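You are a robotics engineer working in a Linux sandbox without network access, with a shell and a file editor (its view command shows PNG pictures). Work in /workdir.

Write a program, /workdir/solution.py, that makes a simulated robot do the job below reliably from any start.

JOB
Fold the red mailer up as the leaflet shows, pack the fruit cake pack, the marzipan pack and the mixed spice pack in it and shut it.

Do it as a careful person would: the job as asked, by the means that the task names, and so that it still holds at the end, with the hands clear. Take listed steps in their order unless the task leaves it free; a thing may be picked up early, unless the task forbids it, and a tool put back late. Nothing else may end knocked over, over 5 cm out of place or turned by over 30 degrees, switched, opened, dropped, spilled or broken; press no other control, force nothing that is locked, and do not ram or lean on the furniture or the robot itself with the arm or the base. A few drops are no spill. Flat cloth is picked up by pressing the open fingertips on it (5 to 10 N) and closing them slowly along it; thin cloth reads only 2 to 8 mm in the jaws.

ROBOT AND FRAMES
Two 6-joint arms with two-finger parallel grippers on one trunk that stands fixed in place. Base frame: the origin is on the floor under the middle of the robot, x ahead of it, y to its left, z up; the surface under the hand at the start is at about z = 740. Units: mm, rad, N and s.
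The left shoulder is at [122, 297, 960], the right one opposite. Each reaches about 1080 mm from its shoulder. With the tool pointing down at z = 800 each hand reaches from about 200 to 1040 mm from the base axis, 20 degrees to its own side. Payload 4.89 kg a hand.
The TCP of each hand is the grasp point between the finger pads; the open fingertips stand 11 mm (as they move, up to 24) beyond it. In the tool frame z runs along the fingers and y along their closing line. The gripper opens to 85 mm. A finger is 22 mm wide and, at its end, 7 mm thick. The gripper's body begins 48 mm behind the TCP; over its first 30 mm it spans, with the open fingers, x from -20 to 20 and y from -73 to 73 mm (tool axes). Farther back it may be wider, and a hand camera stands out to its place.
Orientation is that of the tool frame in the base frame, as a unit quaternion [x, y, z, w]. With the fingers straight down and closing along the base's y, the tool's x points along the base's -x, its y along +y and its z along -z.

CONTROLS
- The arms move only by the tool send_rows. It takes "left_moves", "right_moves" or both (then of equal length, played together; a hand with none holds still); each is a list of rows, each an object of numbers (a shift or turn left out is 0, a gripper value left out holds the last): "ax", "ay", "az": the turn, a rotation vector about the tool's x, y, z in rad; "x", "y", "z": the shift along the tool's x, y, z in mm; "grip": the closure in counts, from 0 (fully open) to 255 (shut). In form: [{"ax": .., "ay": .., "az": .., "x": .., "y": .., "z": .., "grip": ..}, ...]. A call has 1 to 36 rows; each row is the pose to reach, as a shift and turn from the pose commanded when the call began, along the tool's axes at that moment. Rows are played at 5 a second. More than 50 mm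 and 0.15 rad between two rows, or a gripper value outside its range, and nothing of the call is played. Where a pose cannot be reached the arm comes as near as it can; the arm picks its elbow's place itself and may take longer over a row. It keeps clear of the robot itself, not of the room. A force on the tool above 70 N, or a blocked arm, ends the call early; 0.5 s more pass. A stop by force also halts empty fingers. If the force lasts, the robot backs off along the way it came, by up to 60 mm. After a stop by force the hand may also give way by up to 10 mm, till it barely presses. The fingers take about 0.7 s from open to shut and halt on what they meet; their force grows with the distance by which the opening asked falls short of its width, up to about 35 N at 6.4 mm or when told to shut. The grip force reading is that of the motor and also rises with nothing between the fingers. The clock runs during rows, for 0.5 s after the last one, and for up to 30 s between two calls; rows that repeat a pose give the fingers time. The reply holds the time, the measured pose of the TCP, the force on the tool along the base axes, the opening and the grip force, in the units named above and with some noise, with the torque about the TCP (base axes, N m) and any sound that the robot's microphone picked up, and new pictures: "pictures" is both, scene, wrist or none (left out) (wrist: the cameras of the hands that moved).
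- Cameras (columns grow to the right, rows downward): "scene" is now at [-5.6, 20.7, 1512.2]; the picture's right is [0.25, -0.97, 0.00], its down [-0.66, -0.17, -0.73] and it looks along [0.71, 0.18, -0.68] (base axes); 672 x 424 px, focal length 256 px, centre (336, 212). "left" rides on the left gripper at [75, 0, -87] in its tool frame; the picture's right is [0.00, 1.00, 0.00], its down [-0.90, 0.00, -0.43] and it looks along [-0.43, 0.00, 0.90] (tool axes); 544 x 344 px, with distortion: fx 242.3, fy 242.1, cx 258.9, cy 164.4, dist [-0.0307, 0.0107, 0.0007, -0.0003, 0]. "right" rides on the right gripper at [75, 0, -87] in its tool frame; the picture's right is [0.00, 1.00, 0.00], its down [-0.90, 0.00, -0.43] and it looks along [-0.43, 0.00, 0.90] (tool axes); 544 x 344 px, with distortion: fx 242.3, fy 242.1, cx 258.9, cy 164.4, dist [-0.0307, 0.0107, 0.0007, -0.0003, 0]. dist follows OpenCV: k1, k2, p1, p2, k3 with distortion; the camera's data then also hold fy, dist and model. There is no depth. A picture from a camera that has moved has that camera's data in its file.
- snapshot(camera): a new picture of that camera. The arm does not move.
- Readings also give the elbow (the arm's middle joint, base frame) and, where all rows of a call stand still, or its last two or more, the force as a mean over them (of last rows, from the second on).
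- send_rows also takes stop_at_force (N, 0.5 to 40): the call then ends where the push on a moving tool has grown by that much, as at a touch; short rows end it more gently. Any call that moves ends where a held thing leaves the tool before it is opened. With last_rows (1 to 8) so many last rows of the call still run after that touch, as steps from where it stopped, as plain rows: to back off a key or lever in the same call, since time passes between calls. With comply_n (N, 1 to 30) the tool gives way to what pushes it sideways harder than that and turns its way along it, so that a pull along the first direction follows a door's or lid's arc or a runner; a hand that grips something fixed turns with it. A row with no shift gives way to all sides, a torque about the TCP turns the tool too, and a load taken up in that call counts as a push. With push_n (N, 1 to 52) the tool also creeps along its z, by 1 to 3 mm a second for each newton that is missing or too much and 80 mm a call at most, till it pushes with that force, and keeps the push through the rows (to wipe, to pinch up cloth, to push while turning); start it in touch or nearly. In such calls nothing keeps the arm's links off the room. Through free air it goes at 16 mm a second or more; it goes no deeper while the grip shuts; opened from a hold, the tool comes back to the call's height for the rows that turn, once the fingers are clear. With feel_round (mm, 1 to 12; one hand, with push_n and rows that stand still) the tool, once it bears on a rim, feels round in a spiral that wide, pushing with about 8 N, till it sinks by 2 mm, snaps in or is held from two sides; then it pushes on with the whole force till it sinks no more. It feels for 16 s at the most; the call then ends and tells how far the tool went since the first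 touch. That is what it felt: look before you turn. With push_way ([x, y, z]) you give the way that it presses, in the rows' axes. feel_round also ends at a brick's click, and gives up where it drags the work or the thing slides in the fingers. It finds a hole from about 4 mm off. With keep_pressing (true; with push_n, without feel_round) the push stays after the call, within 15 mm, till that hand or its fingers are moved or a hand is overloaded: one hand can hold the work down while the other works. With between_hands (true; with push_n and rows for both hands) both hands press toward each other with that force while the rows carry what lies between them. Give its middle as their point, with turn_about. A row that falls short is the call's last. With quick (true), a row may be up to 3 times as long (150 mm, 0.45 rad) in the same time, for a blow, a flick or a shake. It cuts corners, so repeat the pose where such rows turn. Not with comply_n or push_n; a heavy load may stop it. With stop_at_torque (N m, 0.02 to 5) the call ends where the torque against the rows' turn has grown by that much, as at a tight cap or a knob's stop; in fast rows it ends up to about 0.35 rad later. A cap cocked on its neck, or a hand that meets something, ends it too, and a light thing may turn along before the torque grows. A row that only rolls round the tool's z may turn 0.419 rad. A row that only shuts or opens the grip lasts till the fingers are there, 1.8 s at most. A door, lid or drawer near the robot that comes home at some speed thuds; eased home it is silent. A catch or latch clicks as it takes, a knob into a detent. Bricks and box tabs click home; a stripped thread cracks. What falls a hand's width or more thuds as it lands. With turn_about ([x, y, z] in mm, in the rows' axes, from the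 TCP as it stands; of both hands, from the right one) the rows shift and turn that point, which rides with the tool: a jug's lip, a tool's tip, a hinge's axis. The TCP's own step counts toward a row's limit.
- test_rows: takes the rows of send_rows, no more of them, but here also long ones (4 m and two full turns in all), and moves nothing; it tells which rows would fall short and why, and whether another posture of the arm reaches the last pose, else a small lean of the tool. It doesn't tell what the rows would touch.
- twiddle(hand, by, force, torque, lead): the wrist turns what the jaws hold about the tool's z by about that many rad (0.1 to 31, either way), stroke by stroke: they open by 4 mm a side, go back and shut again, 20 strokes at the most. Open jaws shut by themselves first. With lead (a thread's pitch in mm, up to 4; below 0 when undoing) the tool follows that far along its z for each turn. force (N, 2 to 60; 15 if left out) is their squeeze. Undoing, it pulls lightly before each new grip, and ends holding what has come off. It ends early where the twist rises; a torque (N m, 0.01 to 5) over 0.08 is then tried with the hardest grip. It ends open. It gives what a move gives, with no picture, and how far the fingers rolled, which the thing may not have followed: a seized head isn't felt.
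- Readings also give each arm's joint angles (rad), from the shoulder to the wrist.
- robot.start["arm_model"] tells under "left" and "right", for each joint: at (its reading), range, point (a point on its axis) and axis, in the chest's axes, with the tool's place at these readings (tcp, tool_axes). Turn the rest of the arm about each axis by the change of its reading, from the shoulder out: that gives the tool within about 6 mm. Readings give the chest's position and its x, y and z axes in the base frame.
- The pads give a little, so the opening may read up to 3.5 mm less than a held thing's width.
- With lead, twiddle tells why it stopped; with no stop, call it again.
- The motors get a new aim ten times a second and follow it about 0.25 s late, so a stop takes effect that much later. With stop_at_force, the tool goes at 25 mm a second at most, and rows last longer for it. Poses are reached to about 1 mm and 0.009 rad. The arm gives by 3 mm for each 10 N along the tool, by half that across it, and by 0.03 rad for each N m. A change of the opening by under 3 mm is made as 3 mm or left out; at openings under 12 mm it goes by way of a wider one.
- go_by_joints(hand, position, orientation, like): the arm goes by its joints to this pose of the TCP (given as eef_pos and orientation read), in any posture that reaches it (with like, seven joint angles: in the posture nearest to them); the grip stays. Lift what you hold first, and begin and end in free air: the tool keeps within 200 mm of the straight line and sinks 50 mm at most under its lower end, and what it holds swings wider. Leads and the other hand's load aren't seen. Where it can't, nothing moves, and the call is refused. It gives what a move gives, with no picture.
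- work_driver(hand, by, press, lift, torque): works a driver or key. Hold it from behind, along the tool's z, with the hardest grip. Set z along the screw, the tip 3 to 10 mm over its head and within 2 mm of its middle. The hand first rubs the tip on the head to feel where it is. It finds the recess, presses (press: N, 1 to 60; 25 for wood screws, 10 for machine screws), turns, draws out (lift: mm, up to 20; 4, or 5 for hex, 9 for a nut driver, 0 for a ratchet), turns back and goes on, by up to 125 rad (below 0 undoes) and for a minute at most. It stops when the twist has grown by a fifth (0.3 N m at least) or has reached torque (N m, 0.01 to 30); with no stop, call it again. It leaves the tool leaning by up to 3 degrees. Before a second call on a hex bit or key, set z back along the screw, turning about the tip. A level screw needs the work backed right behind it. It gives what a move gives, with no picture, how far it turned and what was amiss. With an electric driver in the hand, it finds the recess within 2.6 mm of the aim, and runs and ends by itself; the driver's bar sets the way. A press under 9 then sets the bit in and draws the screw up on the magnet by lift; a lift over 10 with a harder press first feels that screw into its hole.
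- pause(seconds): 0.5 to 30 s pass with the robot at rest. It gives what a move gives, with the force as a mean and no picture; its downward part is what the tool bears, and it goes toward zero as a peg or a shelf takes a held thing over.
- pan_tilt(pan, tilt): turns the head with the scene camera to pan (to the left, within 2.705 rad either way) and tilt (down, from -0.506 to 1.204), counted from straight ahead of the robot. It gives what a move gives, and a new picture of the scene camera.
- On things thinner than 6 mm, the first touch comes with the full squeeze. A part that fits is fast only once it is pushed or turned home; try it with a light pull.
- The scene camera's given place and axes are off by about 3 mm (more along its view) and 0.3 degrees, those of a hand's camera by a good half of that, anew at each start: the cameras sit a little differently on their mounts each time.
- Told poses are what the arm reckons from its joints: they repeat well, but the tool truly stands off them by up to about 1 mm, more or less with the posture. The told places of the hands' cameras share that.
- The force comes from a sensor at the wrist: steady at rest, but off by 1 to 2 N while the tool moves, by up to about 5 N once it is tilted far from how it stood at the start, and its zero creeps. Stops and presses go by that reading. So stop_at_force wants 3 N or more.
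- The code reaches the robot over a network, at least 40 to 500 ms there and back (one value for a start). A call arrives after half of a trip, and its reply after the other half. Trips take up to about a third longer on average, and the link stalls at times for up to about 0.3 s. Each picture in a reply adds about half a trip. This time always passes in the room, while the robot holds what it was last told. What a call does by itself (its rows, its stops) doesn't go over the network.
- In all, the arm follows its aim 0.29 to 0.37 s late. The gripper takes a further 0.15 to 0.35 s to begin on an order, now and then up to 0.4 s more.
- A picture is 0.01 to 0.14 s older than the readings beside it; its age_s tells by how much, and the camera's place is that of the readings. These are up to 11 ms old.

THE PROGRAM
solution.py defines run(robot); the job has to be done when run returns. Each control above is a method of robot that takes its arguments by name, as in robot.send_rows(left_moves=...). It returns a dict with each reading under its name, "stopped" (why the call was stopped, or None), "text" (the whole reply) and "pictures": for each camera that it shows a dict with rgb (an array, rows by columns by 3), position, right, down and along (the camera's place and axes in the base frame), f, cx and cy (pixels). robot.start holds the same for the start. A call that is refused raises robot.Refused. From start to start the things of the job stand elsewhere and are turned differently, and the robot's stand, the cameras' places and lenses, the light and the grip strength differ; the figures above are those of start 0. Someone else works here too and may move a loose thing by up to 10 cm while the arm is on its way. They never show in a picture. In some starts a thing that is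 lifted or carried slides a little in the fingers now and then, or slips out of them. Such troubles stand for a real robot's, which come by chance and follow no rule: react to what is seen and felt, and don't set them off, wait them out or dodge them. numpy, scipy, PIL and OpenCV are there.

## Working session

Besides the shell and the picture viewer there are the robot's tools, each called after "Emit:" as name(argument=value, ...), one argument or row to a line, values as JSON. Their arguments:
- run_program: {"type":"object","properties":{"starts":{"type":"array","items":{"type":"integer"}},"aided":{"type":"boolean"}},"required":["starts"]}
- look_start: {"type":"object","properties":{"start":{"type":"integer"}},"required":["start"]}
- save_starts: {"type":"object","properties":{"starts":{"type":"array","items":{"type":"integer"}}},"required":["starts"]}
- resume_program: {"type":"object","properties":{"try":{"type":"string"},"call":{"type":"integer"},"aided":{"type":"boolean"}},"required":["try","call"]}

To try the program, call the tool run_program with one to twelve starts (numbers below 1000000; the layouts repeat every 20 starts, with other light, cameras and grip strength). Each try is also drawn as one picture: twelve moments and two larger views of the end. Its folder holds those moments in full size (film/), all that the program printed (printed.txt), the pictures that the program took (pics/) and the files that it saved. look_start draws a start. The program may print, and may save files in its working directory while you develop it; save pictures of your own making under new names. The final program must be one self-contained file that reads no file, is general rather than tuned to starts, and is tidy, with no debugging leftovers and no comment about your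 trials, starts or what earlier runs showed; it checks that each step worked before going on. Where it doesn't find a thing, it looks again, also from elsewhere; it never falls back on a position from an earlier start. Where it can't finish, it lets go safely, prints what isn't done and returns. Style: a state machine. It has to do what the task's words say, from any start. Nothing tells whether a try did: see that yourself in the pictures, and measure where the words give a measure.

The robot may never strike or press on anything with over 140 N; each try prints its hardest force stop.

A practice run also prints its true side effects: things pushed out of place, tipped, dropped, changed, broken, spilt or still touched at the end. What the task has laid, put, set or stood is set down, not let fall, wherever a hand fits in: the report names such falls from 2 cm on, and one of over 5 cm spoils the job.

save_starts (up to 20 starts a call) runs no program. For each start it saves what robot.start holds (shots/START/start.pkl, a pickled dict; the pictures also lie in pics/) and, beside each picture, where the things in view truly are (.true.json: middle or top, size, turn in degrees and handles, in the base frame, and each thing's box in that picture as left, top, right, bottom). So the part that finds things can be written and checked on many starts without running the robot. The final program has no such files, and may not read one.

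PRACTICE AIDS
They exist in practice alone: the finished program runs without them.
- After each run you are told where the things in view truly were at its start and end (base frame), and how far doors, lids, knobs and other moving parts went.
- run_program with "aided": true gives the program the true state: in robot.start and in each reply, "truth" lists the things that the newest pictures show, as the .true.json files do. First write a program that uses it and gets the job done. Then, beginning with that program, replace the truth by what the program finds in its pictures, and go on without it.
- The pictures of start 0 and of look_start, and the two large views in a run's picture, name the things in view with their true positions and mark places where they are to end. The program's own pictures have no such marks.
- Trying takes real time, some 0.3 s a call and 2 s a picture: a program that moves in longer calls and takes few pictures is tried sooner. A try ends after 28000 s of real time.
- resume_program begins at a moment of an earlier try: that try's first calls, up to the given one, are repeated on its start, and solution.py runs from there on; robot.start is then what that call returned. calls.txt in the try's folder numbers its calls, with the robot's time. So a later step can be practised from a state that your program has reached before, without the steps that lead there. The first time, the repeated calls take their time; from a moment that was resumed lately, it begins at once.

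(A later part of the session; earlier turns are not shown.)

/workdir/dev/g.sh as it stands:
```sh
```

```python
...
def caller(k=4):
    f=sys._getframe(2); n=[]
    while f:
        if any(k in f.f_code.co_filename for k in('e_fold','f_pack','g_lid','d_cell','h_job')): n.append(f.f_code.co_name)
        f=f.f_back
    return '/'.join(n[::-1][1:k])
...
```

```bash
cd /workdir; cat dev/ghost.py; grep -n "not in the fingers" -B22 -A12 src/e_fold.py
```

```text
"""Kinematic dry run of the whole job on a saved start: reach, arm-arm, walls."""
import sys,glob,json,pickle,time
for _f in sorted(glob.glob('/workdir/src/*.py')): exec(compile(open(_f).read(),_f,'exec'))
np.set_printoptions(precision=0,suppress=True,linewidth=200)
def caller(k=4):
    f=sys._getframe(2); n=[]
    while f:
        if any(k in f.f_code.co_filename for k in('e_fold','f_pack','g_lid','d_cell','h_job')): n.append(f.f_code.co_name)
        f=f.f_back
    return '/'.join(n[::-1][1:k])
class Ghost:
    class Refused(Exception): pass
    def __init__(s,k):
        s.start=st=pickle.load(open(f'/workdir/shots/{k}/start.pkl','rb')); s.t=0; s.calls=0; s.pics=0; s.worst={}
        r=Rig(s); s.arm=r.arm; s.p=dict(r.aim); s.q={h:s.arm[h].zero.copy() for h in HANDS}; s.w={h:85. for h in HANDS}; s.job=None
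    def low(s,key,v):
        if v<s.worst.get(key,(1e9,))[0]: s.worst[key]=(v,caller())
    def links(s,h):
        p,R,P,X=s.arm[h].forward(s.q[h]); n=X[1]*(1 if (P[1]-P[0])@X[1]>0 else -1)
        L=[(P[1],P[2]+n*138,58),(P[2],P[3],45),(P[3]-n*30,P[4],42),(P[4]-unit(P[5]-P[4])*45,P[5],42),(P[5]-R[:,2]*55,p-R[:,2]*110,42),(p+R@vec(85,0,-100),p+R@vec(60,0,-100),22),(p+R@vec(0,55,-60),p+R@vec(0,-55,-60),18)]
        t=np.linspace(0,1,7)[:,None]
        return np.vstack([a+t*(b-a) for a,b,r in L]),np.repeat([r for a,b,r in L],7)
    def reply(s,text=''):
        r=dict(stopped=None,text=text,pictures={})
        for h in HANDS:
            r[h+'_eef_pos']=s.p[h].tcp; r[h+'_orientation']=Rotation.from_matrix(s.p[h].axes).as_quat(); r[h+'_ft_force']=[0,0,0]; r[h+'_finger_force']=6
            r[h+'_gripper_width']=s.w[h]+(2.3 if 'pinch' in caller(9).split('/') else 0)
        return r
    def pause(s,seconds): s.t+=seconds; return s.reply()
    def send_rows(s,left_moves=None,right_moves=None,pictures=None,push_n=None,push_way=None,**kw):
        mv={h:r for h,r in(('left',left_moves),('right',right_moves)) if r}; p0=dict(s.p); n=len(next(iter(mv.values()))); s.t+=n*.2+.8; s.calls+=1; s.pics+=bool(pictures)
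        for i in range(n):
            for h in mv:
                r=mv[h][i]; R=p0[h].axes@Rotation.from_rotvec([r['ax'],r['ay'],r['az']]).as_matrix(); new=Pose(p0[h].tcp+p0[h].axes@[r['x'],r['y'],r['z']]+TIP*R[:,2],R)
                assert np.linalg.norm(new.tcp-s.p[h].tcp)<50 and np.linalg.norm(turn_between(s.p[h].axes,R))<.15,caller()
                s.p[h]=new
                if 'grip' in r: s.w[h]=85*(1-r['grip']/255)
                if i%2 and i<n-1: continue
                q=s.arm[h].solve(new)
                if q is None: s.low(h+' UNREACH',-1); continue
                if abs(q[-1]-s.q[h][-1])>2: s.low(h+' WRAP',-1)
                s.q[h]=q; s.low(h+' elbow',q[2]*100); s.low(h+' j6',(3.054-abs(q[-1]))*100); s.low(h+' foot',np.linalg.norm((new.wrist-s.arm[h].foot)[:2]))
            if i%2 and i<n-1: continue
            (A,a),(B,b)=s.links('left'),s.links('right'); s.low(('tuck ' if 'fold_tuck' in caller() else '')+'arms',(np.linalg.norm(A[:,None]-B[None],axis=-1)-a[:,None]-b[None]).min())
            for h,P,r in(('left',A,a),('right',B,b)):
                s.low(h+' wall',(s.wall[1]-P[:,:2]@s.wall[0]-r).min()); s.low(h+' leaf',(np.linalg.norm(P[:,None]-s.leaf[None],axis=-1).min(1)-r).min())
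        return s.reply('click' if push_n==52 else '')
find_pack=lambda *a,**k: None
class GJob(Job):
    def observe(s,hands=HANDS):
        s.look({h:s.lookout(h) for h in hands}); s.box=s.box.folded(s.expected); s.expected={}; return []
    def measure(s,v,anywhere=False): return True
    def spot_pack(s,name,views,near=None):
        if name not in s.packs: t=s.T[name]; s.packs[name]=Pack(name,(*t['centre'][:2],740),t['yaw'])
        return True
    def slide_in_fingers(s,place,height): return np.zeros(3)
    def drag(s,shift): super().drag(shift); s.box=s.box.placed(s.box.centre+shift,s.box.yaw); s.log.append(f'drag{np.linalg.norm(shift):.0f}')
    def press_lid(s,h): super().press_lid(h); return True
    def set_down(s,place,*a):
        g=s.held[1]; super().set_down(place,*a)
        s.log.append(f'{place.name[:4]}:{g.hand[0]}{g.camera}/{g.tilt}>{place.foot[:2]}e{lookup(s.table.inside,place.sheets()[0][0]).min():.0f}' if place.foot[2]<741 else g.hand[0].upper())
    def carry(s,st): y=s.box.yaw; super().carry(st); s.log.append(f'turn{s.box.yaw-y:.0f}'); s.stages+=st
def go(k):
    g=Ghost(k); j=GJob(g); j.log=[]; j.stages=[]; j.T={}
    for kk,c in[(kk,c) for kk in(k%20,k%20+1000,k) for c in('scene','left','right')]:
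        for t in json.load(open(f'/workdir/shots/{kk}/pics/000_{c}.true.json'))['things']: j.T[t['name']]=t
    tb=Table(j.views(g.start)); n=vec(1,-1)/2**.5 if k%20 in(0,7,8,11,13,14,15,18) else vec(1,0); m=vec(-n[1],n[0])
    P=PLAN[tb.inside>0]; g.wall=(n,(P@n).max()); L=PLAN[tb.clear==0]; d=(L@n).min(); F=L[L@n<d+35]@m
    g.leaf=np.array([[*(n*(d+.45*z)+m*x),740+z] for z in range(0,311,30) for x in np.linspace(F.min(),F.max(),14)])
    t0=time.time(); j.run()
    print(k,'W',j.spot[:2],' '.join(j.log),f'| {g.t:.0f}s {g.calls} calls {g.pics} looks cpu {time.time()-t0:.0f}')
    lim={'UNREACH':0,'WRAP':0,'elbow':22,'j6':8,'foot':320,'arms':25,'wall':70,'leaf':50}
    print('    ',[f'{a} {v:.0f} {c}' for a,(v,c) in g.worst.items() if v<lim[a.split()[-1]] and a!='tuck arms'],flush=True)
for k in sys.argv[1:]: go(int(k))
102-        """Poses in which the left hand takes the mailer by its front wall through these places, if it can."""
103-        arm = self.rig.arm["left"]
104-
105-        def pinch(stage, sign, tilt=0.0, lift=0.0):
106-            pose = Pose(stage.at(0, -HALF_WIDTH, 18), tool(stage.way(sign, 0)))
107-            return pose.turned(stage.at(0, -HALF_WIDTH), stage.way(1, 0), tilt).moved(UP * lift)
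108-
109-        for sign in (1, -1):
110-            path = [pinch(stages[0], sign), pinch(stages[0], sign, 0, 1), *(pinch(stage, sign, 24, 9) for stage in stages),
111-                    pinch(stages[-1], sign, 8, 3), pinch(stages[-1], sign)]
112-            if all(arm.reaches(pose) for pose in path) and np.abs(np.diff([arm.solve(p)[-1] for p in path])).max() < 2:
113-                return path
114-        return None
115-
116-    def take_front_wall(self, pose):
117-        rig, box = self.rig, self.box
118-        above = pose.moved(box.way(0, -1) * 32 * np.cos(np.radians(box.folds["front wall"]))).gripping(counts(56))
119-        rig.reach("left", *rig.route("left", above.moved(UP * 70), 240), above.moved(UP * 52))
120-        if not rig.move("left", above.moved(UP * 20), pose, stop_at_force=8):
121-            raise Setback("the fingers did not get over the front wall")
122-        rig.move("left", pose.gripping(SHUT), dwell=4, loose=True)
123-        if not 0.8 < rig.width("left") < 7:
124:            raise Setback("the front wall is not in the fingers")
125-
126-    def leave_front_wall(self):
127-        now = self.rig.aim["left"].gripping(counts(50))
128-        away = now.moved(self.box.way(0, -1) * 6)
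129-        self.rig.reach("left", now, away, away, away.moved(UP * 80), loose=True)
130-
131-    def carry(self, stages):
132-        """Carries the mailer by its front wall through as many of these places as the wrist allows."""
133-        for count in range(len(stages), 1, -1):
134-            path = self.pinches(stages[:count])
135-            if path:
136-                break
```

```bash
cd /workdir; cat src/*.py > /tmp/new.py; diff solution.py /tmp/new.py
```

```text
8a9
> from itertools import takewhile
767a769,773
>     def release(self, hand, opening):
>         rig = self.rig
>         rig.move(hand, rig.aim[hand].moved(UP * 2).gripping(counts(opening)), dwell=3, loose=True)
>         rig.reach(hand, rig.measured(hand).backed(30).moved(UP * 70), loose=True)
> 
1068,1072d1073
<     def release(self, hand, opening):
<         rig = self.rig
<         rig.move(hand, rig.aim[hand].moved(UP * 2).gripping(counts(opening)), dwell=3, loose=True)
<         rig.reach(hand, rig.measured(hand).backed(30).moved(UP * 70), loose=True)
< 
1103a1105,1126
> class EndGrasp(Grasp):
>     """A grasp on the near end of a pack, with the hand askew towards the arm. The pack turns as the fingers shut."""
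> 
>     def __init__(self, hand, camera, askew):
>         super().__init__(hand, camera, 42)
>         self.askew = askew
> 
>     def opening(self, pack):
>         return min(85.0, super().opening(pack) + abs(self.askew) / 2)
> 
>     def point(self, pack):
>         return pack.foot + heading(pack.yaw + self.camera) * (pack.size[0] / 2 - 12 - abs(self.askew) / 3)
> 
>     def turned(self, pack):
>         point = self.point(pack)
>         return Pack(pack.name, point + turn(UP, self.askew) @ (pack.foot - point), pack.yaw + self.askew)
> 
>     def pose(self, pack):
>         axes = super().pose(self.turned(pack)).axes
>         return Pose(self.point(pack) + UP * self.height(pack) + axes[:, 2] * draw_back(self.span(pack)), axes)
> 
> 
1107,1112c1130,1140
<     def grasps(self, pack, for_packing=False):
<         """The grasps that the arms can take, the better ones first."""
<         hands = sorted(HANDS, key=lambda hand: np.linalg.norm(self.rig.arm[hand].foot - pack.foot))
<         ways = [(0, 180)] if for_packing or pack.name == CAKE else [(0, 180), (90, 270)]
<         neighbours = room(footprint([other_pack.sheets()[0][0] for other_pack in self.packs.values()
<                                      if other_pack.name != pack.name]) == 0)
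---
>     def neighbours(self, pack):
>         return [other_pack.sheets()[0][0] for other_pack in self.packs.values() if other_pack.name != pack.name]
> 
>     def homes(self, pack):
>         """For each hand, the nearer one first, the way from a pack to the foot of its arm."""
>         return sorted(((hand, self.rig.arm[hand].foot - pack.foot) for hand in HANDS),
>                       key=lambda home: np.linalg.norm(home[1][:2]))
> 
>     def possible(self, pack, grasps, bend):
>         """Those of the grasps that the arms can take, with the fingers clear of the other packs and the mailer."""
>         neighbours = room(footprint(self.neighbours(pack)) == 0)
1114,1124c1142,1162
<         for tilt in (0,) if for_packing else (0, 20, 32, 42):
<             for cameras in ways:
<                 for hand in hands:
<                     home = self.rig.arm[hand].foot - pack.foot
<                     grasp = Grasp(hand, max(cameras, key=lambda angle: heading(pack.yaw + angle) @ home), tilt)
<                     pose = grasp.pose(pack)
<                     fingers, knuckles = ([pose.tip + pose.axes[:, 1] * sign * (grasp.opening(pack) / 2 + out)
<                                           for sign in (1, -1)] for out in (4, 22))
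<                     if min(lookup(neighbours, fingers).min(), lookup(walls, knuckles).min()) >= 15 and all(
<                             self.suits(hand, pose.moved(UP * lift), bend) for lift, bend in ((0, 0.35), (70, 0.2))):
<                         yield grasp
---
>         for grasp in grasps:
>             pose = grasp.pose(pack)
>             fingers, knuckles = ([pose.tip + pose.axes[:, 1] * sign * (grasp.opening(pack) / 2 + out)
>                                   for sign in (1, -1)] for out in (4, 22))
>             if (min(lookup(neighbours, fingers).min(), lookup(walls, knuckles).min()) >= 15
>                     and self.suits(grasp.hand, pose, bend) and self.suits(grasp.hand, pose.moved(UP * 70), bend - 0.15)):
>                 yield grasp
> 
>     def grasps(self, pack, for_packing=False):
>         """The grasps by which a pack can be lifted, the better ones first."""
>         tilts = (0,) if for_packing else (0, 20, 32, 42)
>         ways = (0,) if for_packing or pack.name == CAKE else (0, 90)
>         return self.possible(pack, [Grasp(hand, way + 180 * (heading(pack.yaw + way) @ home < 0), tilt)
>                                     for tilt in tilts for way in ways for hand, home in self.homes(pack)], 0.35)
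> 
>     def end_grasps(self, pack):
>         grasps = []
>         for hand, home in self.homes(pack):
>             camera = 180 * (heading(pack.yaw) @ home < 0)
>             grasps.append(EndGrasp(hand, camera, np.clip(wrap(bearing(home) - pack.yaw - camera), -35, 35)))
>         return self.possible(pack, grasps, 0.2)
1144,1145c1182,1183
<     def take(self, name, grasp):
<         """Picks a pack up gently."""
---
>     def pinch(self, name, grasp):
>         """Shuts the fingers gently on a pack. Gives the pack as it was seen, and the pose of the hand."""
1156a1195,1198
>         return pack, pose
> 
>     def take(self, name, grasp):
>         pack, pose = self.pinch(name, grasp)
1158c1200,1215
<         rig.move(hand, pose.moved(UP * 36), step=15)
---
>         self.rig.move(grasp.hand, pose.moved(UP * 36), step=15)
> 
>     def tow(self, name, grasp):
>         """Turns a pack by its end, and draws it towards the arm as far as the table is bare."""
>         rig, hand = self.rig, grasp.hand
>         pack, pose = self.pinch(name, grasp)
>         pack, home = grasp.turned(pack), level(rig.arm[hand].foot - pack.foot)
>         bare = (footprint(self.box.corners() + self.neighbours(pack)) == 0) & (self.table.inside > 10)
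>         shifts = [np.zeros(3)]
>         for swing in range(-60, 61, 20):
>             steps = [heading(bearing(home) + swing) * length for length in range(10, 81, 10)]
>             shifts += takewhile(lambda step: bare[footprint([pack.sheets()[0][0] + step]) > 0].all(), steps)
>         shift = max(shifts, key=lambda step: step @ home)
>         rig.move(hand, pose.moved(shift), step=10, dwell=1)
>         self.packs[name] = Pack(name, pack.foot + shift, pack.yaw)
>         self.release(hand, grasp.span(pack) + 14)
1218c1275,1278
<         """Moves a pack, low over the table, to a place at which the plan of free room has enough of it."""
---
>         """Moves a pack, low over the table, to a place at which the plan of free room has enough of it.
> 
>         One that cannot be lifted where it lies is only drawn nearer.
>         """
1227c1287,1290
<         raise Trouble(f"the {name} cannot be moved to a free place")
---
>         grasp = next(self.end_grasps(self.packs[name]), None)
>         if grasp is None:
>             raise Trouble(f"the {name} cannot be moved to a free place")
>         self.tow(name, grasp)
```

```bash
cd /workdir; python3 - <<'E'
s=open('dev/ghost.py').read()
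s=s.replace("(2.3 if 'pinch' in caller(9).split('/') else 0)","(2.3 if {'pinch','take_front_wall'}&set(caller(9).split('/')) else 0)")
open('dev/ghost.py','w').write(s)
E
time bash dev/g.sh 2>&1 | tail -50
```

```text
0 W [645. 180.] frui:l0/32>[ 615. -210.]e139 marz:l0/0>[ 475. -160.]e74 mixe:l0/0>[375. -60.]e67 drag70 drag52 turn-190 turn15 turn-244 R R R | 1018s 340 calls 48 looks cpu 11
     ['arms 3 lid_flaps/swing_wing/fork', ]
1 W [695. 130.] marz:l180/0>[675. 570.]e45 mixe:l0/20>[830. 775.]e160 drag70 drag70 drag32 turn-124 turn319 turn-244 L L L | 997s 335 calls 47 looks cpu 13
     ['arms 3 lid_flaps/swing_wing/fork']
2 W [685. 140.] marz:r270/20>[ 875. -190.]e80 mixe:r0/0>[ 725. -225.]e60 drag70 drag32 turn221 turn-244 R R L | 941s 320 calls 45 looks cpu 8
     ['arms 3 lid_flaps/swing_wing/fork']
3 W [680. 145.] marz:r0/0>[ 855. -165.]e75 mixe:l180/0>[800. 565.]e195 drag52 turn235 turn-244 L R L | 928s 315 calls 44 looks cpu 8
     ['arms 4 lid_flaps/swing_wing/fork']
4 W [730. 125.] marz:r0/0>[ 870. -165.]e75 mixe:l180/0>[735. 525.]e70 drag70 drag70 turn59 turn-244 L R L | 957s 324 calls 45 looks cpu 11
     ['arms 3 lid_flaps/swing_wing/fork']
5 W [725. 125.] marz:l0/0>[820. 585.]e150 mixe:l0/0>[700. 530.]e40 turn284 turn-244 L L L | 899s 305 calls 43 looks cpu 6
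     ['arms 3 lid_flaps/swing_wing/fork']
6 W [695. 130.] marz:l180/0>[870. 600.]e235 mixe:l0/32>[815. 715.]e165 drag70 turn223 turn-244 L L L | 925s 312 calls 44 looks cpu 7
     ['arms 3 lid_flaps/swing_wing/fork']
7 W [650. 170.] marz:l180/0>[385. -20.]e56 mixe:r180/0>[ 725. -175.]e217 turn321 turn-244 R R L | 897s 307 calls 43 looks cpu 6
     ['arms 3 lid_flaps/swing_wing/fork',  'right leaf 44 ears/fold_ear']
8 W [640. 185.] frui:l180/0>[ 615. -205.]e133 marz:l0/0>[ 490. -165.]e77 mixe:l180/0>[375. -65.]e63 drag70 drag70 drag32 turn135 turn-244 R R R | 1023s 342 calls 48 looks cpu 9
     ['arms 3 lid_flaps/swing_wing/fork']
9 W [690. 135.] marz:l0/0>[680. 550.]e55 mixe:l0/0>[900. 530.]e285 turn-15 turn-244 L L L | 907s 308 calls 43 looks cpu 6
     ['arms 3 lid_flaps/swing_wing/fork']
10 W [690. 135.] marz:l180/0>[870. 660.]e245 mixe:l180/0>[810. 770.]e190 turn262 turn-244 L L L | 908s 307 calls 43 looks cpu 6
     ['arms 3 lid_flaps/swing_wing/fork']
11 W [655. 165.] frui:l0/0>[895. 530.]e21 marz:l180/0>[ 600. -215.]e116 mixe:r180/0>[ 735. -210.]e175 drag70 drag70 drag70 drag70 turn86 turn-244 R R L | 1044s 349 calls 49 looks cpu 11
     ['arms 3 lid_flaps/swing_wing/fork', 'right wall 39 lid_flaps/squeeze_wing']
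12 W [690. 135.] marz:r180/0>[ 860. -205.]e76 mixe:r180/0>[ 735. -235.]e50 turn261 turn-244 R R L | 906s 308 calls 43 looks cpu 6
     ['arms 3 lid_flaps/swing_wing/fork']
13 W [620. 200.] frui:l180/42>[895. 560.]e46 marz:l180/0>[ 690. -150.]e179 mixe:l180/0>[ 565. -170.]e77 turn324 turn-244 R R L | 956s 321 calls 45 looks cpu 6
     ['arms 3 lid_flaps/swing_wing/fork', ]
14 W [655. 170.] frui:l0/0>[385. -50.]e61 marz:l0/0>[ 465. -155.]e80 mixe:l0/0>[ 600. -195.]e158 turn316 turn-244 R R R | 936s 319 calls 45 looks cpu 6
     ['arms 4 lid_flaps/swing_wing/fork', ]
15 W [660. 165.] frui:l180/42>[415. -80.]e81 marz:l0/0>[ 585. -245.]e98 mixe:r0/0>[ 700. -195.]e201 turn270 turn-244 R R R | 937s 319 calls 45 looks cpu 6
     ['arms 3 lid_flaps/swing_wing/fork', ]
16 W [685. 140.] marz:r180/0>[ 790. -210.]e75 mixe:l180/0>[865. 590.]e265 drag70 drag52 turn241 turn-244 L R L | 948s 321 calls 45 looks cpu 10
     ['arms 3 lid_flaps/swing_wing/fork']
17 W [685. 140.] marz:r180/20>[ 855. -125.]e169 mixe:l0/0>[905. 495.]e295 turn14 turn-244 L R L | 911s 309 calls 43 looks cpu 6
     ['arms 3 lid_flaps/swing_wing/fork']
18 W [655. 170.] frui:l180/20>[ 580. -210.]e98 marz:l180/0>[420. -70.]e88 mixe:l0/0>[ 455. -195.]e21 turn308 turn-244 R R R | 938s 318 calls 45 looks cpu 6
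     ['arms 3 lid_flaps/swing_wing/fork', ]
19 W [685. 140.] marz:l180/20>[825. 495.]e215 mixe:r0/0>[ 750. -220.]e70 turn236 turn-244 R L L | 895s 305 calls 43 looks cpu 6
     ['arms 3 lid_flaps/swing_wing/fork']
real	1m25.142s
user	2m32.223s
sys	0m0.624s
```

```bash
cd /workdir; cat src/a_rig.py src/b_model.py
```

```text
"""Folds the red mailer, packs the three packs in it and shuts it.

Card springs back, so each crease is folded well past its angle while the other hand holds the mailer down.
The mailer is found by fitting a model of its panels to the pictures, before and after every step.
"""
import copy
import re
from collections import Counter
from itertools import takewhile

import cv2
import numpy as np
from scipy.spatial.transform import Rotation

HANDS = ("left", "right")
UP = np.array([0.0, 0.0, 1.0])
TABLE = 740.0
TIP = 23.5      # the shut fingertips stand this far beyond the TCP
FACE = 11.0     # half the width of a finger
BACK = 7.0      # thickness of a fingertip
SHUT, OPEN = 255.0, 0.0


class Setback(Exception):
    """A step went wrong and has to be begun again."""


class Trouble(Exception):
    """The job cannot be finished."""


def vec(*parts):
    return np.array(parts, float)


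def unit(v):
    v = np.asarray(v, float)
    return v / np.linalg.norm(v)


def wrap(angle, period=360.0):
    return (angle + period / 2) % period - period / 2


def heading(angle):
    return vec(np.cos(np.radians(angle)), np.sin(np.radians(angle)), 0.0)


def bearing(v):
    return float(np.degrees(np.arctan2(v[1], v[0])))


def level(v):
    return unit([v[0], v[1], 0.0])


def turn(axis, angle):
    x, y, z = unit(axis)
    cross = np.array([[0.0, -z, y], [z, 0.0, -x], [-y, x, 0.0]])
    return np.eye(3) + np.sin(np.radians(angle)) * cross + (1.0 - np.cos(np.radians(angle))) * cross @ cross


def turn_between(first, second):
    return Rotation.from_matrix(first.T @ second).as_rotvec()


def tool(camera, lean=None, tilt=0.0):
    """Tool axes: fingers down with the camera towards `camera`, then tilted so that the wrist goes towards `lean`."""
    x = level(camera)
    axes = np.column_stack([x, np.cross(-UP, x), -UP])
    return axes if lean is None else turn(np.cross(UP, lean), tilt) @ axes


def aiming(fingers, camera):
    """Tool axes with the fingers along one direction and the camera as near to another as can be."""
    x = unit(camera - fingers * (camera @ fingers))
    return np.column_stack([x, np.cross(fingers, x), fingers])


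def other(hand):
    return "right" if hand == "left" else "left"


def side_of(hand):
    return 1.0 if hand == "right" else -1.0


def counts(width):
    return float(np.clip(255.0 * (1.0 - width / 85.0), OPEN, SHUT))


def draw_back(width):
    """How far the fingertips stand behind their shut place at this opening."""
    return 57.2 - np.sqrt(57.5 ** 2 - (width / 2 - 5.5) ** 2)


class Pose:
    """Where the shut fingertips are to be, the tool's axes and, if it is to change, the grip."""

    def __init__(self, tip, axes, grip=None):
        self.tip, self.axes, self.grip = np.array(tip, float), axes, grip

    @property
    def tcp(self):
        return self.tip - TIP * self.axes[:, 2]

    @property
    def wrist(self):
        return self.tip - 300 * self.axes[:, 2]

    def moved(self, shift):
        return Pose(self.tip + shift, self.axes, self.grip)

    def backed(self, distance):
        return self.moved(-distance * self.axes[:, 2])

    def gripping(self, grip):
        return Pose(self.tip, self.axes, grip)

    def turned(self, point, axis, angle):
        rotation = turn(axis, angle)
        return Pose(point + rotation @ (self.tip - point), rotation @ self.axes, self.grip)

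    def towards(self, goal, share):
        swing = Rotation.from_rotvec(turn_between(self.axes, goal.axes) * share).as_matrix()
        return Pose(self.tip + (goal.tip - self.tip) * share, self.axes @ swing, goal.grip)


class Arm:
    """Joint model of one arm, used to tell what it can reach."""

    def __init__(self, model, chest):
        joints = [i for i, (low, high) in enumerate(model["range"]) if high > low]
        self.zero = np.array(model["at"])[joints]
        self.limits = np.array(model["range"])[joints]
        self.points = np.array(model["point"])[joints] + chest
        self.spins = np.array([unit(model["axis"][i]) for i in joints])
        self.tcp = np.array(model["tcp"]) + chest
        self.axes = Rotation.from_matrix(np.array(model["tool_axes"]).T).as_matrix()
        self.foot = self.points[0] * vec(1, 1, 0)

    def forward(self, angles):
        rotation, shift, points, spins = np.eye(3), np.zeros(3), [], []
        steps = Rotation.from_rotvec(self.spins * (angles - self.zero)[:, None]).as_matrix()
        for point, spin, step in zip(self.points, self.spins, steps):
            points.append(rotation @ point + shift)
            spins.append(rotation @ spin)
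            shift = shift + rotation @ (point - step @ point)
            rotation = rotation @ step
        return rotation @ self.tcp + shift, rotation @ self.axes, np.array(points), np.array(spins)

    def solve(self, pose):
        """Joint angles for a pose, or None if there are none."""
        angles = self.zero.copy()
        limits = self.limits.copy()
        limits[-1] = (-9.0, 9.0)
        for _ in range(40):
            tcp, axes, points, spins = self.forward(angles)
            error = np.r_[pose.tcp - tcp, 300 * Rotation.from_matrix(pose.axes @ axes.T).as_rotvec()]
            if np.linalg.norm(error) < 0.3:
                angles[-1] = wrap(angles[-1], 2 * np.pi)
                return angles
            jacobian = np.vstack([np.cross(spins, tcp - points).T, 300 * spins.T])
            step = jacobian.T @ np.linalg.solve(jacobian @ jacobian.T + 25 * np.eye(6), error)
            angles = np.clip(angles + step * min(1.0, 0.4 / np.abs(step).max()), *limits.T)
        return None

    def reaches(self, pose, bend=0.3):
        """Tells whether the arm takes this pose with its elbow still bent and its wrist clear of its own foot."""
        if not 330 < np.linalg.norm((pose.wrist - self.foot)[:2]) < 1050:
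            return False
        angles = self.solve(pose)
        return angles is not None and angles[2] > bend and abs(angles[-1]) < self.limits[-1, 1] - 0.12

    def raised(self, pose, height):
        """The pose lifted to that height, and drawn towards the foot as far as the arm's length demands."""
        pose = pose.moved(UP * max(0.0, height - pose.tip[2]))
        options = (pose.moved(level(self.foot - pose.tip) * back) for back in range(0, 200, 25))
        return next((option for option in options if self.reaches(option, 0.25)), pose)


class Rig:
    """Moves the hands through poses given in the base frame."""

    def __init__(self, robot):
        self.robot = robot
        self.reply = robot.start
        chest = np.array(robot.start["chest position"], float)
        self.arm = {hand: Arm(robot.start["arm_model"][hand], chest) for hand in HANDS}
        self.aim = {hand: self.measured(hand) for hand in HANDS}
        self.clicks = 0

    def measured(self, hand):
        axes = Rotation.from_quat(self.reply[hand + "_orientation"]).as_matrix()
        return Pose(np.array(self.reply[hand + "_eef_pos"]) + TIP * axes[:, 2], axes)

    def force(self, hand):
        return np.array(self.reply[hand + "_ft_force"], float)

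    def width(self, hand):
        return float(self.reply[hand + "_gripper_width"])

    def trim(self, hand):
        """Corrects the record of the commanded pose of a hand that is at rest in free air."""
        aim, now = self.aim[hand], self.measured(hand)
        self.aim[hand] = Pose(now.tip if np.linalg.norm(now.tip - aim.tip) > 1.5 else aim.tip,
                              now.axes if np.linalg.norm(turn_between(aim.axes, now.axes)) > 0.007 else aim.axes)

    def _row(self, hand, pose):
        start = self.aim[hand]
        values = np.r_[start.axes.T @ (pose.tcp - start.tcp), turn_between(start.axes, pose.axes)]
        row = {name: float(value) for name, value in zip(("x", "y", "z", "ax", "ay", "az"), values)}
        if pose.grip is not None:
            row["grip"] = pose.grip
        return row

    def _rows(self, paths, step, swing):
        rows = []
        now = {hand: self.aim[hand] for hand in paths}
        for index in range(max(len(path) for path in paths.values())):
            goal = {hand: path[min(index, len(path) - 1)] for hand, path in paths.items()}
            count = max(max(np.linalg.norm(goal[hand].tip - now[hand].tip) / step,
                            np.linalg.norm(turn_between(now[hand].axes, goal[hand].axes)) / swing)
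                        for hand in paths)
            count = max(1, int(np.ceil(count - 1e-6)))
            rows += [{hand: now[hand].towards(goal[hand], k / count) for hand in paths} for k in range(1, count + 1)]
            now = goal
        return rows

    def play(self, paths, step=45.0, swing=0.14, dwell=0, pictures=None, loose=False, **options):
        """Plays a list of poses for each hand. Tells whether the end was reached without the touch that was asked for.

        With `loose`, card is expected to come and go between the fingers, and the move goes on after that.
        """
        rows = self._rows(paths, step, swing)
        rows += rows[-1:] * dwell
        slips = 0
        while rows:
            count = 1
            while count < min(36, len(rows)) and all(
                    np.linalg.norm(turn_between(self.aim[hand].axes, rows[count][hand].axes)) < 2.8 for hand in paths):
                count += 1
            part, rows = rows[:count], rows[count:]
            call = {hand + "_moves": [self._row(hand, row[hand]) for row in part] for hand in paths}
            if pictures and not rows:
                call["pictures"] = pictures
            self.reply = self.robot.send_rows(**call, **options)
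            text = self.reply["text"]
            self.clicks += text.count("click")
            if self.reply["stopped"]:
                self.aim = {hand: self.measured(hand) for hand in HANDS}
                slip = re.search(r"stopped in row (\d+).*held thing left", text)
                if slip and loose and slips < 8:
                    rows, slips = part[max(0, int(slip[1]) - 2):] + rows, slips + 1
                    continue
                if "stop_at_force" in options and not slip:
                    return False
                raise Setback(self.reply["stopped"])
            for hand in paths:
                last, now = part[-1][hand], self.measured(hand)
                self.aim[hand] = Pose(now.tip if "push_n" in options else last.tip, last.axes)
                if f"{hand} hand out of reach" in text and np.linalg.norm(now.tip - self.aim[hand].tip) > 8:
                    self.aim[hand] = now
                    raise Setback(f"the {hand} hand fell short")
        return True

    def push(self, hand, way, force, *poses, **options):
        """Goes through the poses, or stands still, while pushing that way with that force."""
        way = (self.aim[hand].axes.T @ way).tolist()
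        return self.move(hand, *(poses or [self.aim[hand]]), push_n=force, push_way=way, **options)

    def move(self, hand, *poses, **options):
        return self.play({hand: poses}, **options)

    def reach(self, hand, *poses, **options):
        """Goes through poses that end in free air."""
        self.move(hand, *poses, **options)
        self.trim(hand)

    def route(self, hand, goal, height):
        """Poses that lead to the goal at that height over the table, rolling the way that the wrist allows."""
        arm = self.arm[hand]
        first, last = (arm.raised(pose, TABLE + height) for pose in (self.aim[hand], goal))
        start, end = arm.solve(first), arm.solve(last)
        between = []
        if start is not None and end is not None and np.abs(end - start)[3:].max() > 1.0:
            between = [Pose(first.towards(last, share).tip, arm.forward(start + (end - start) * share)[1])
                       for share in (0.25, 0.5, 0.75)]
        return [first.gripping(goal.grip), *between, last, goal]

    def wait(self, seconds):
        self.reply = self.robot.pause(seconds=seconds)


def mirrored(outline):
    return outline + [(-u, v) for u, v in outline[::-1]]


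def blank_panels():
    """The flat mailer: for each panel its parent, a point on its crease, the crease's axis and its outline.

    u runs along the front wall to the right, v from the middle of the base towards the lid.
    """
    panels = {
        "base": (None, (0, 0), (1, 0), mirrored([(93.4, -58.9), (93.4, 58.9)])),
        "front wall": ("base", (0, -58.9), (-1, 0), mirrored([(90, -116.2), (90, -58.9)])),
        "back wall": ("base", (0, 58.9), (1, 0), mirrored([(90, 58.9), (90, 117)])),
        "lid": ("back wall", (0, 117), (1, 0), mirrored([(82, 117), (82, 231.6)])),
        "tuck flap": ("lid", (0, 231.6), (1, 0), mirrored([(76, 231.6), (76, 268), (71, 279), (60, 283.5)])),
    }
    right_half = {
        "front ear": ("front wall", [(90, -62), (143.5, -62), (143.5, -98.5), (119, -112), (90, -114.2)]),
        "back ear": ("back wall", [(90, 62), (143.5, 62), (143.5, 99), (119, 112.5), (90, 115)]),
        "outer wall": ("base", [(93.4, -60), (151.5, -60), (151.5, 60), (93.4, 60)]),
        "wall top": ("outer wall", [(151.5, -56), (158.2, -56), (158.2, 56), (151.5, 56)]),
        "inner wall": ("wall top", [(158.2, -55.7), (212.7, -53), (212.7, 53), (158.2, 55.7)]),
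        "lid wing": ("lid", [(82, 120), (94, 124), (108, 136), (120, 152), (129.5, 168), (129.5, 208), (82, 225)]),
    }
    for side, sign in (("right ", 1), ("left ", -1)):
        for name, (parent, outline) in right_half.items():
            panels[side + name] = (side + parent if parent in right_half else parent,
                                   (sign * outline[0][0], 0), (0, -sign), [(sign * u, v) for u, v in outline])
    return panels


PANELS = blank_panels()
CARD = 3.0
HALF_LENGTH, HALF_WIDTH, WALL_HEIGHT = 93.4, 58.9, 58.1


class Mailer:
    """The mailer's place on the table and how far each crease is folded, in degrees."""

    def __init__(self, centre, yaw, folds=None):
        self.centre, self.yaw = np.array(centre, float), yaw
        self.folds = dict.fromkeys(PANELS, 0.0) | (folds or {})
        self.axes = turn(UP, yaw)
        self.frames = {"base": (self.axes, self.centre + UP * CARD / 2)}

    def placed(self, centre, yaw):
        return Mailer(centre, yaw, self.folds)

    def folded(self, folds):
        return Mailer(self.centre, self.yaw, self.folds | folds)

    def at(self, u, v, height=0.0):
        return self.centre + self.axes @ vec(u, v, height)

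    def way(self, u, v):
        return self.axes @ unit([u, v, 0.0])

    def frame(self, name):
        """Rotation and shift that take a panel from the flat blank to its place."""
        if name not in self.frames:
            parent, point, axis, _ = PANELS[name]
            rotation, shift = self.frame(parent)
            point, fold = vec(*point, 0.0), turn([*axis, 0.0], self.folds[name])
            self.frames[name] = rotation @ fold, shift + rotation @ (point - fold @ point)
        return self.frames[name]

    def point(self, name, u, v):
        rotation, shift = self.frame(name)
        return shift + rotation @ vec(u, v, 0.0)

    def sheets(self):
        """Each panel's corners and its half thickness as a vector."""
        frames = [self.frame(name) for name in PANELS]
        return [(np.array(panel[3]) @ rotation[:, :2].T + shift, rotation[:, 2] * CARD / 2)
                for panel, (rotation, shift) in zip(PANELS.values(), frames)]

    def corners(self):
        return [corners for corners, _ in self.sheets()]

    def local(self, point):
        return (self.axes.T @ (point - self.centre))[:2]

    def touching(self, name, u, v, axes, gap=0.0):
        """Pose in which the shut fingertips touch the outside of a panel at that point of the blank."""
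        outside = -self.frame(name)[0][:, 2]
        reach = FACE * abs(axes[:, 0] @ outside) + BACK * abs(axes[:, 1] @ outside)
        return Pose(self.point(name, u, v) + outside * (CARD / 2 + reach + gap), axes)


CAKE, MARZIPAN, SPICE = "fruit cake pack", "marzipan pack", "mixed spice pack"
PACK_SIZES = {CAKE: (96.0, 44.0, 30.0), MARZIPAN: (72.0, 34.0, 18.0), SPICE: (56.0, 36.0, 20.0)}


class Pack:
    """A pack, with the middle of its underside and the bearing of its length."""

    def __init__(self, name, foot, yaw):
        self.name, self.foot, self.yaw = name, np.array(foot, float), yaw
        self.size = PACK_SIZES[name]
        self.radius = np.hypot(*self.size[:2]) / 2

    def sheets(self):
        """The corners of its top and its sides."""
        signs = np.array([(u, v, w) for w in (0, 1) for u, v in ((1, 1), (1, -1), (-1, -1), (-1, 1))])
        corners = self.foot + (signs * self.size * vec(0.5, 0.5, 1.0)) @ turn(UP, self.yaw).T
        sides = [[i, (i + 1) % 4, (i + 1) % 4 + 4, i + 4] for i in range(4)]
        return [(corners[face], np.zeros(3)) for face in [[4, 5, 6, 7], *sides]]
```

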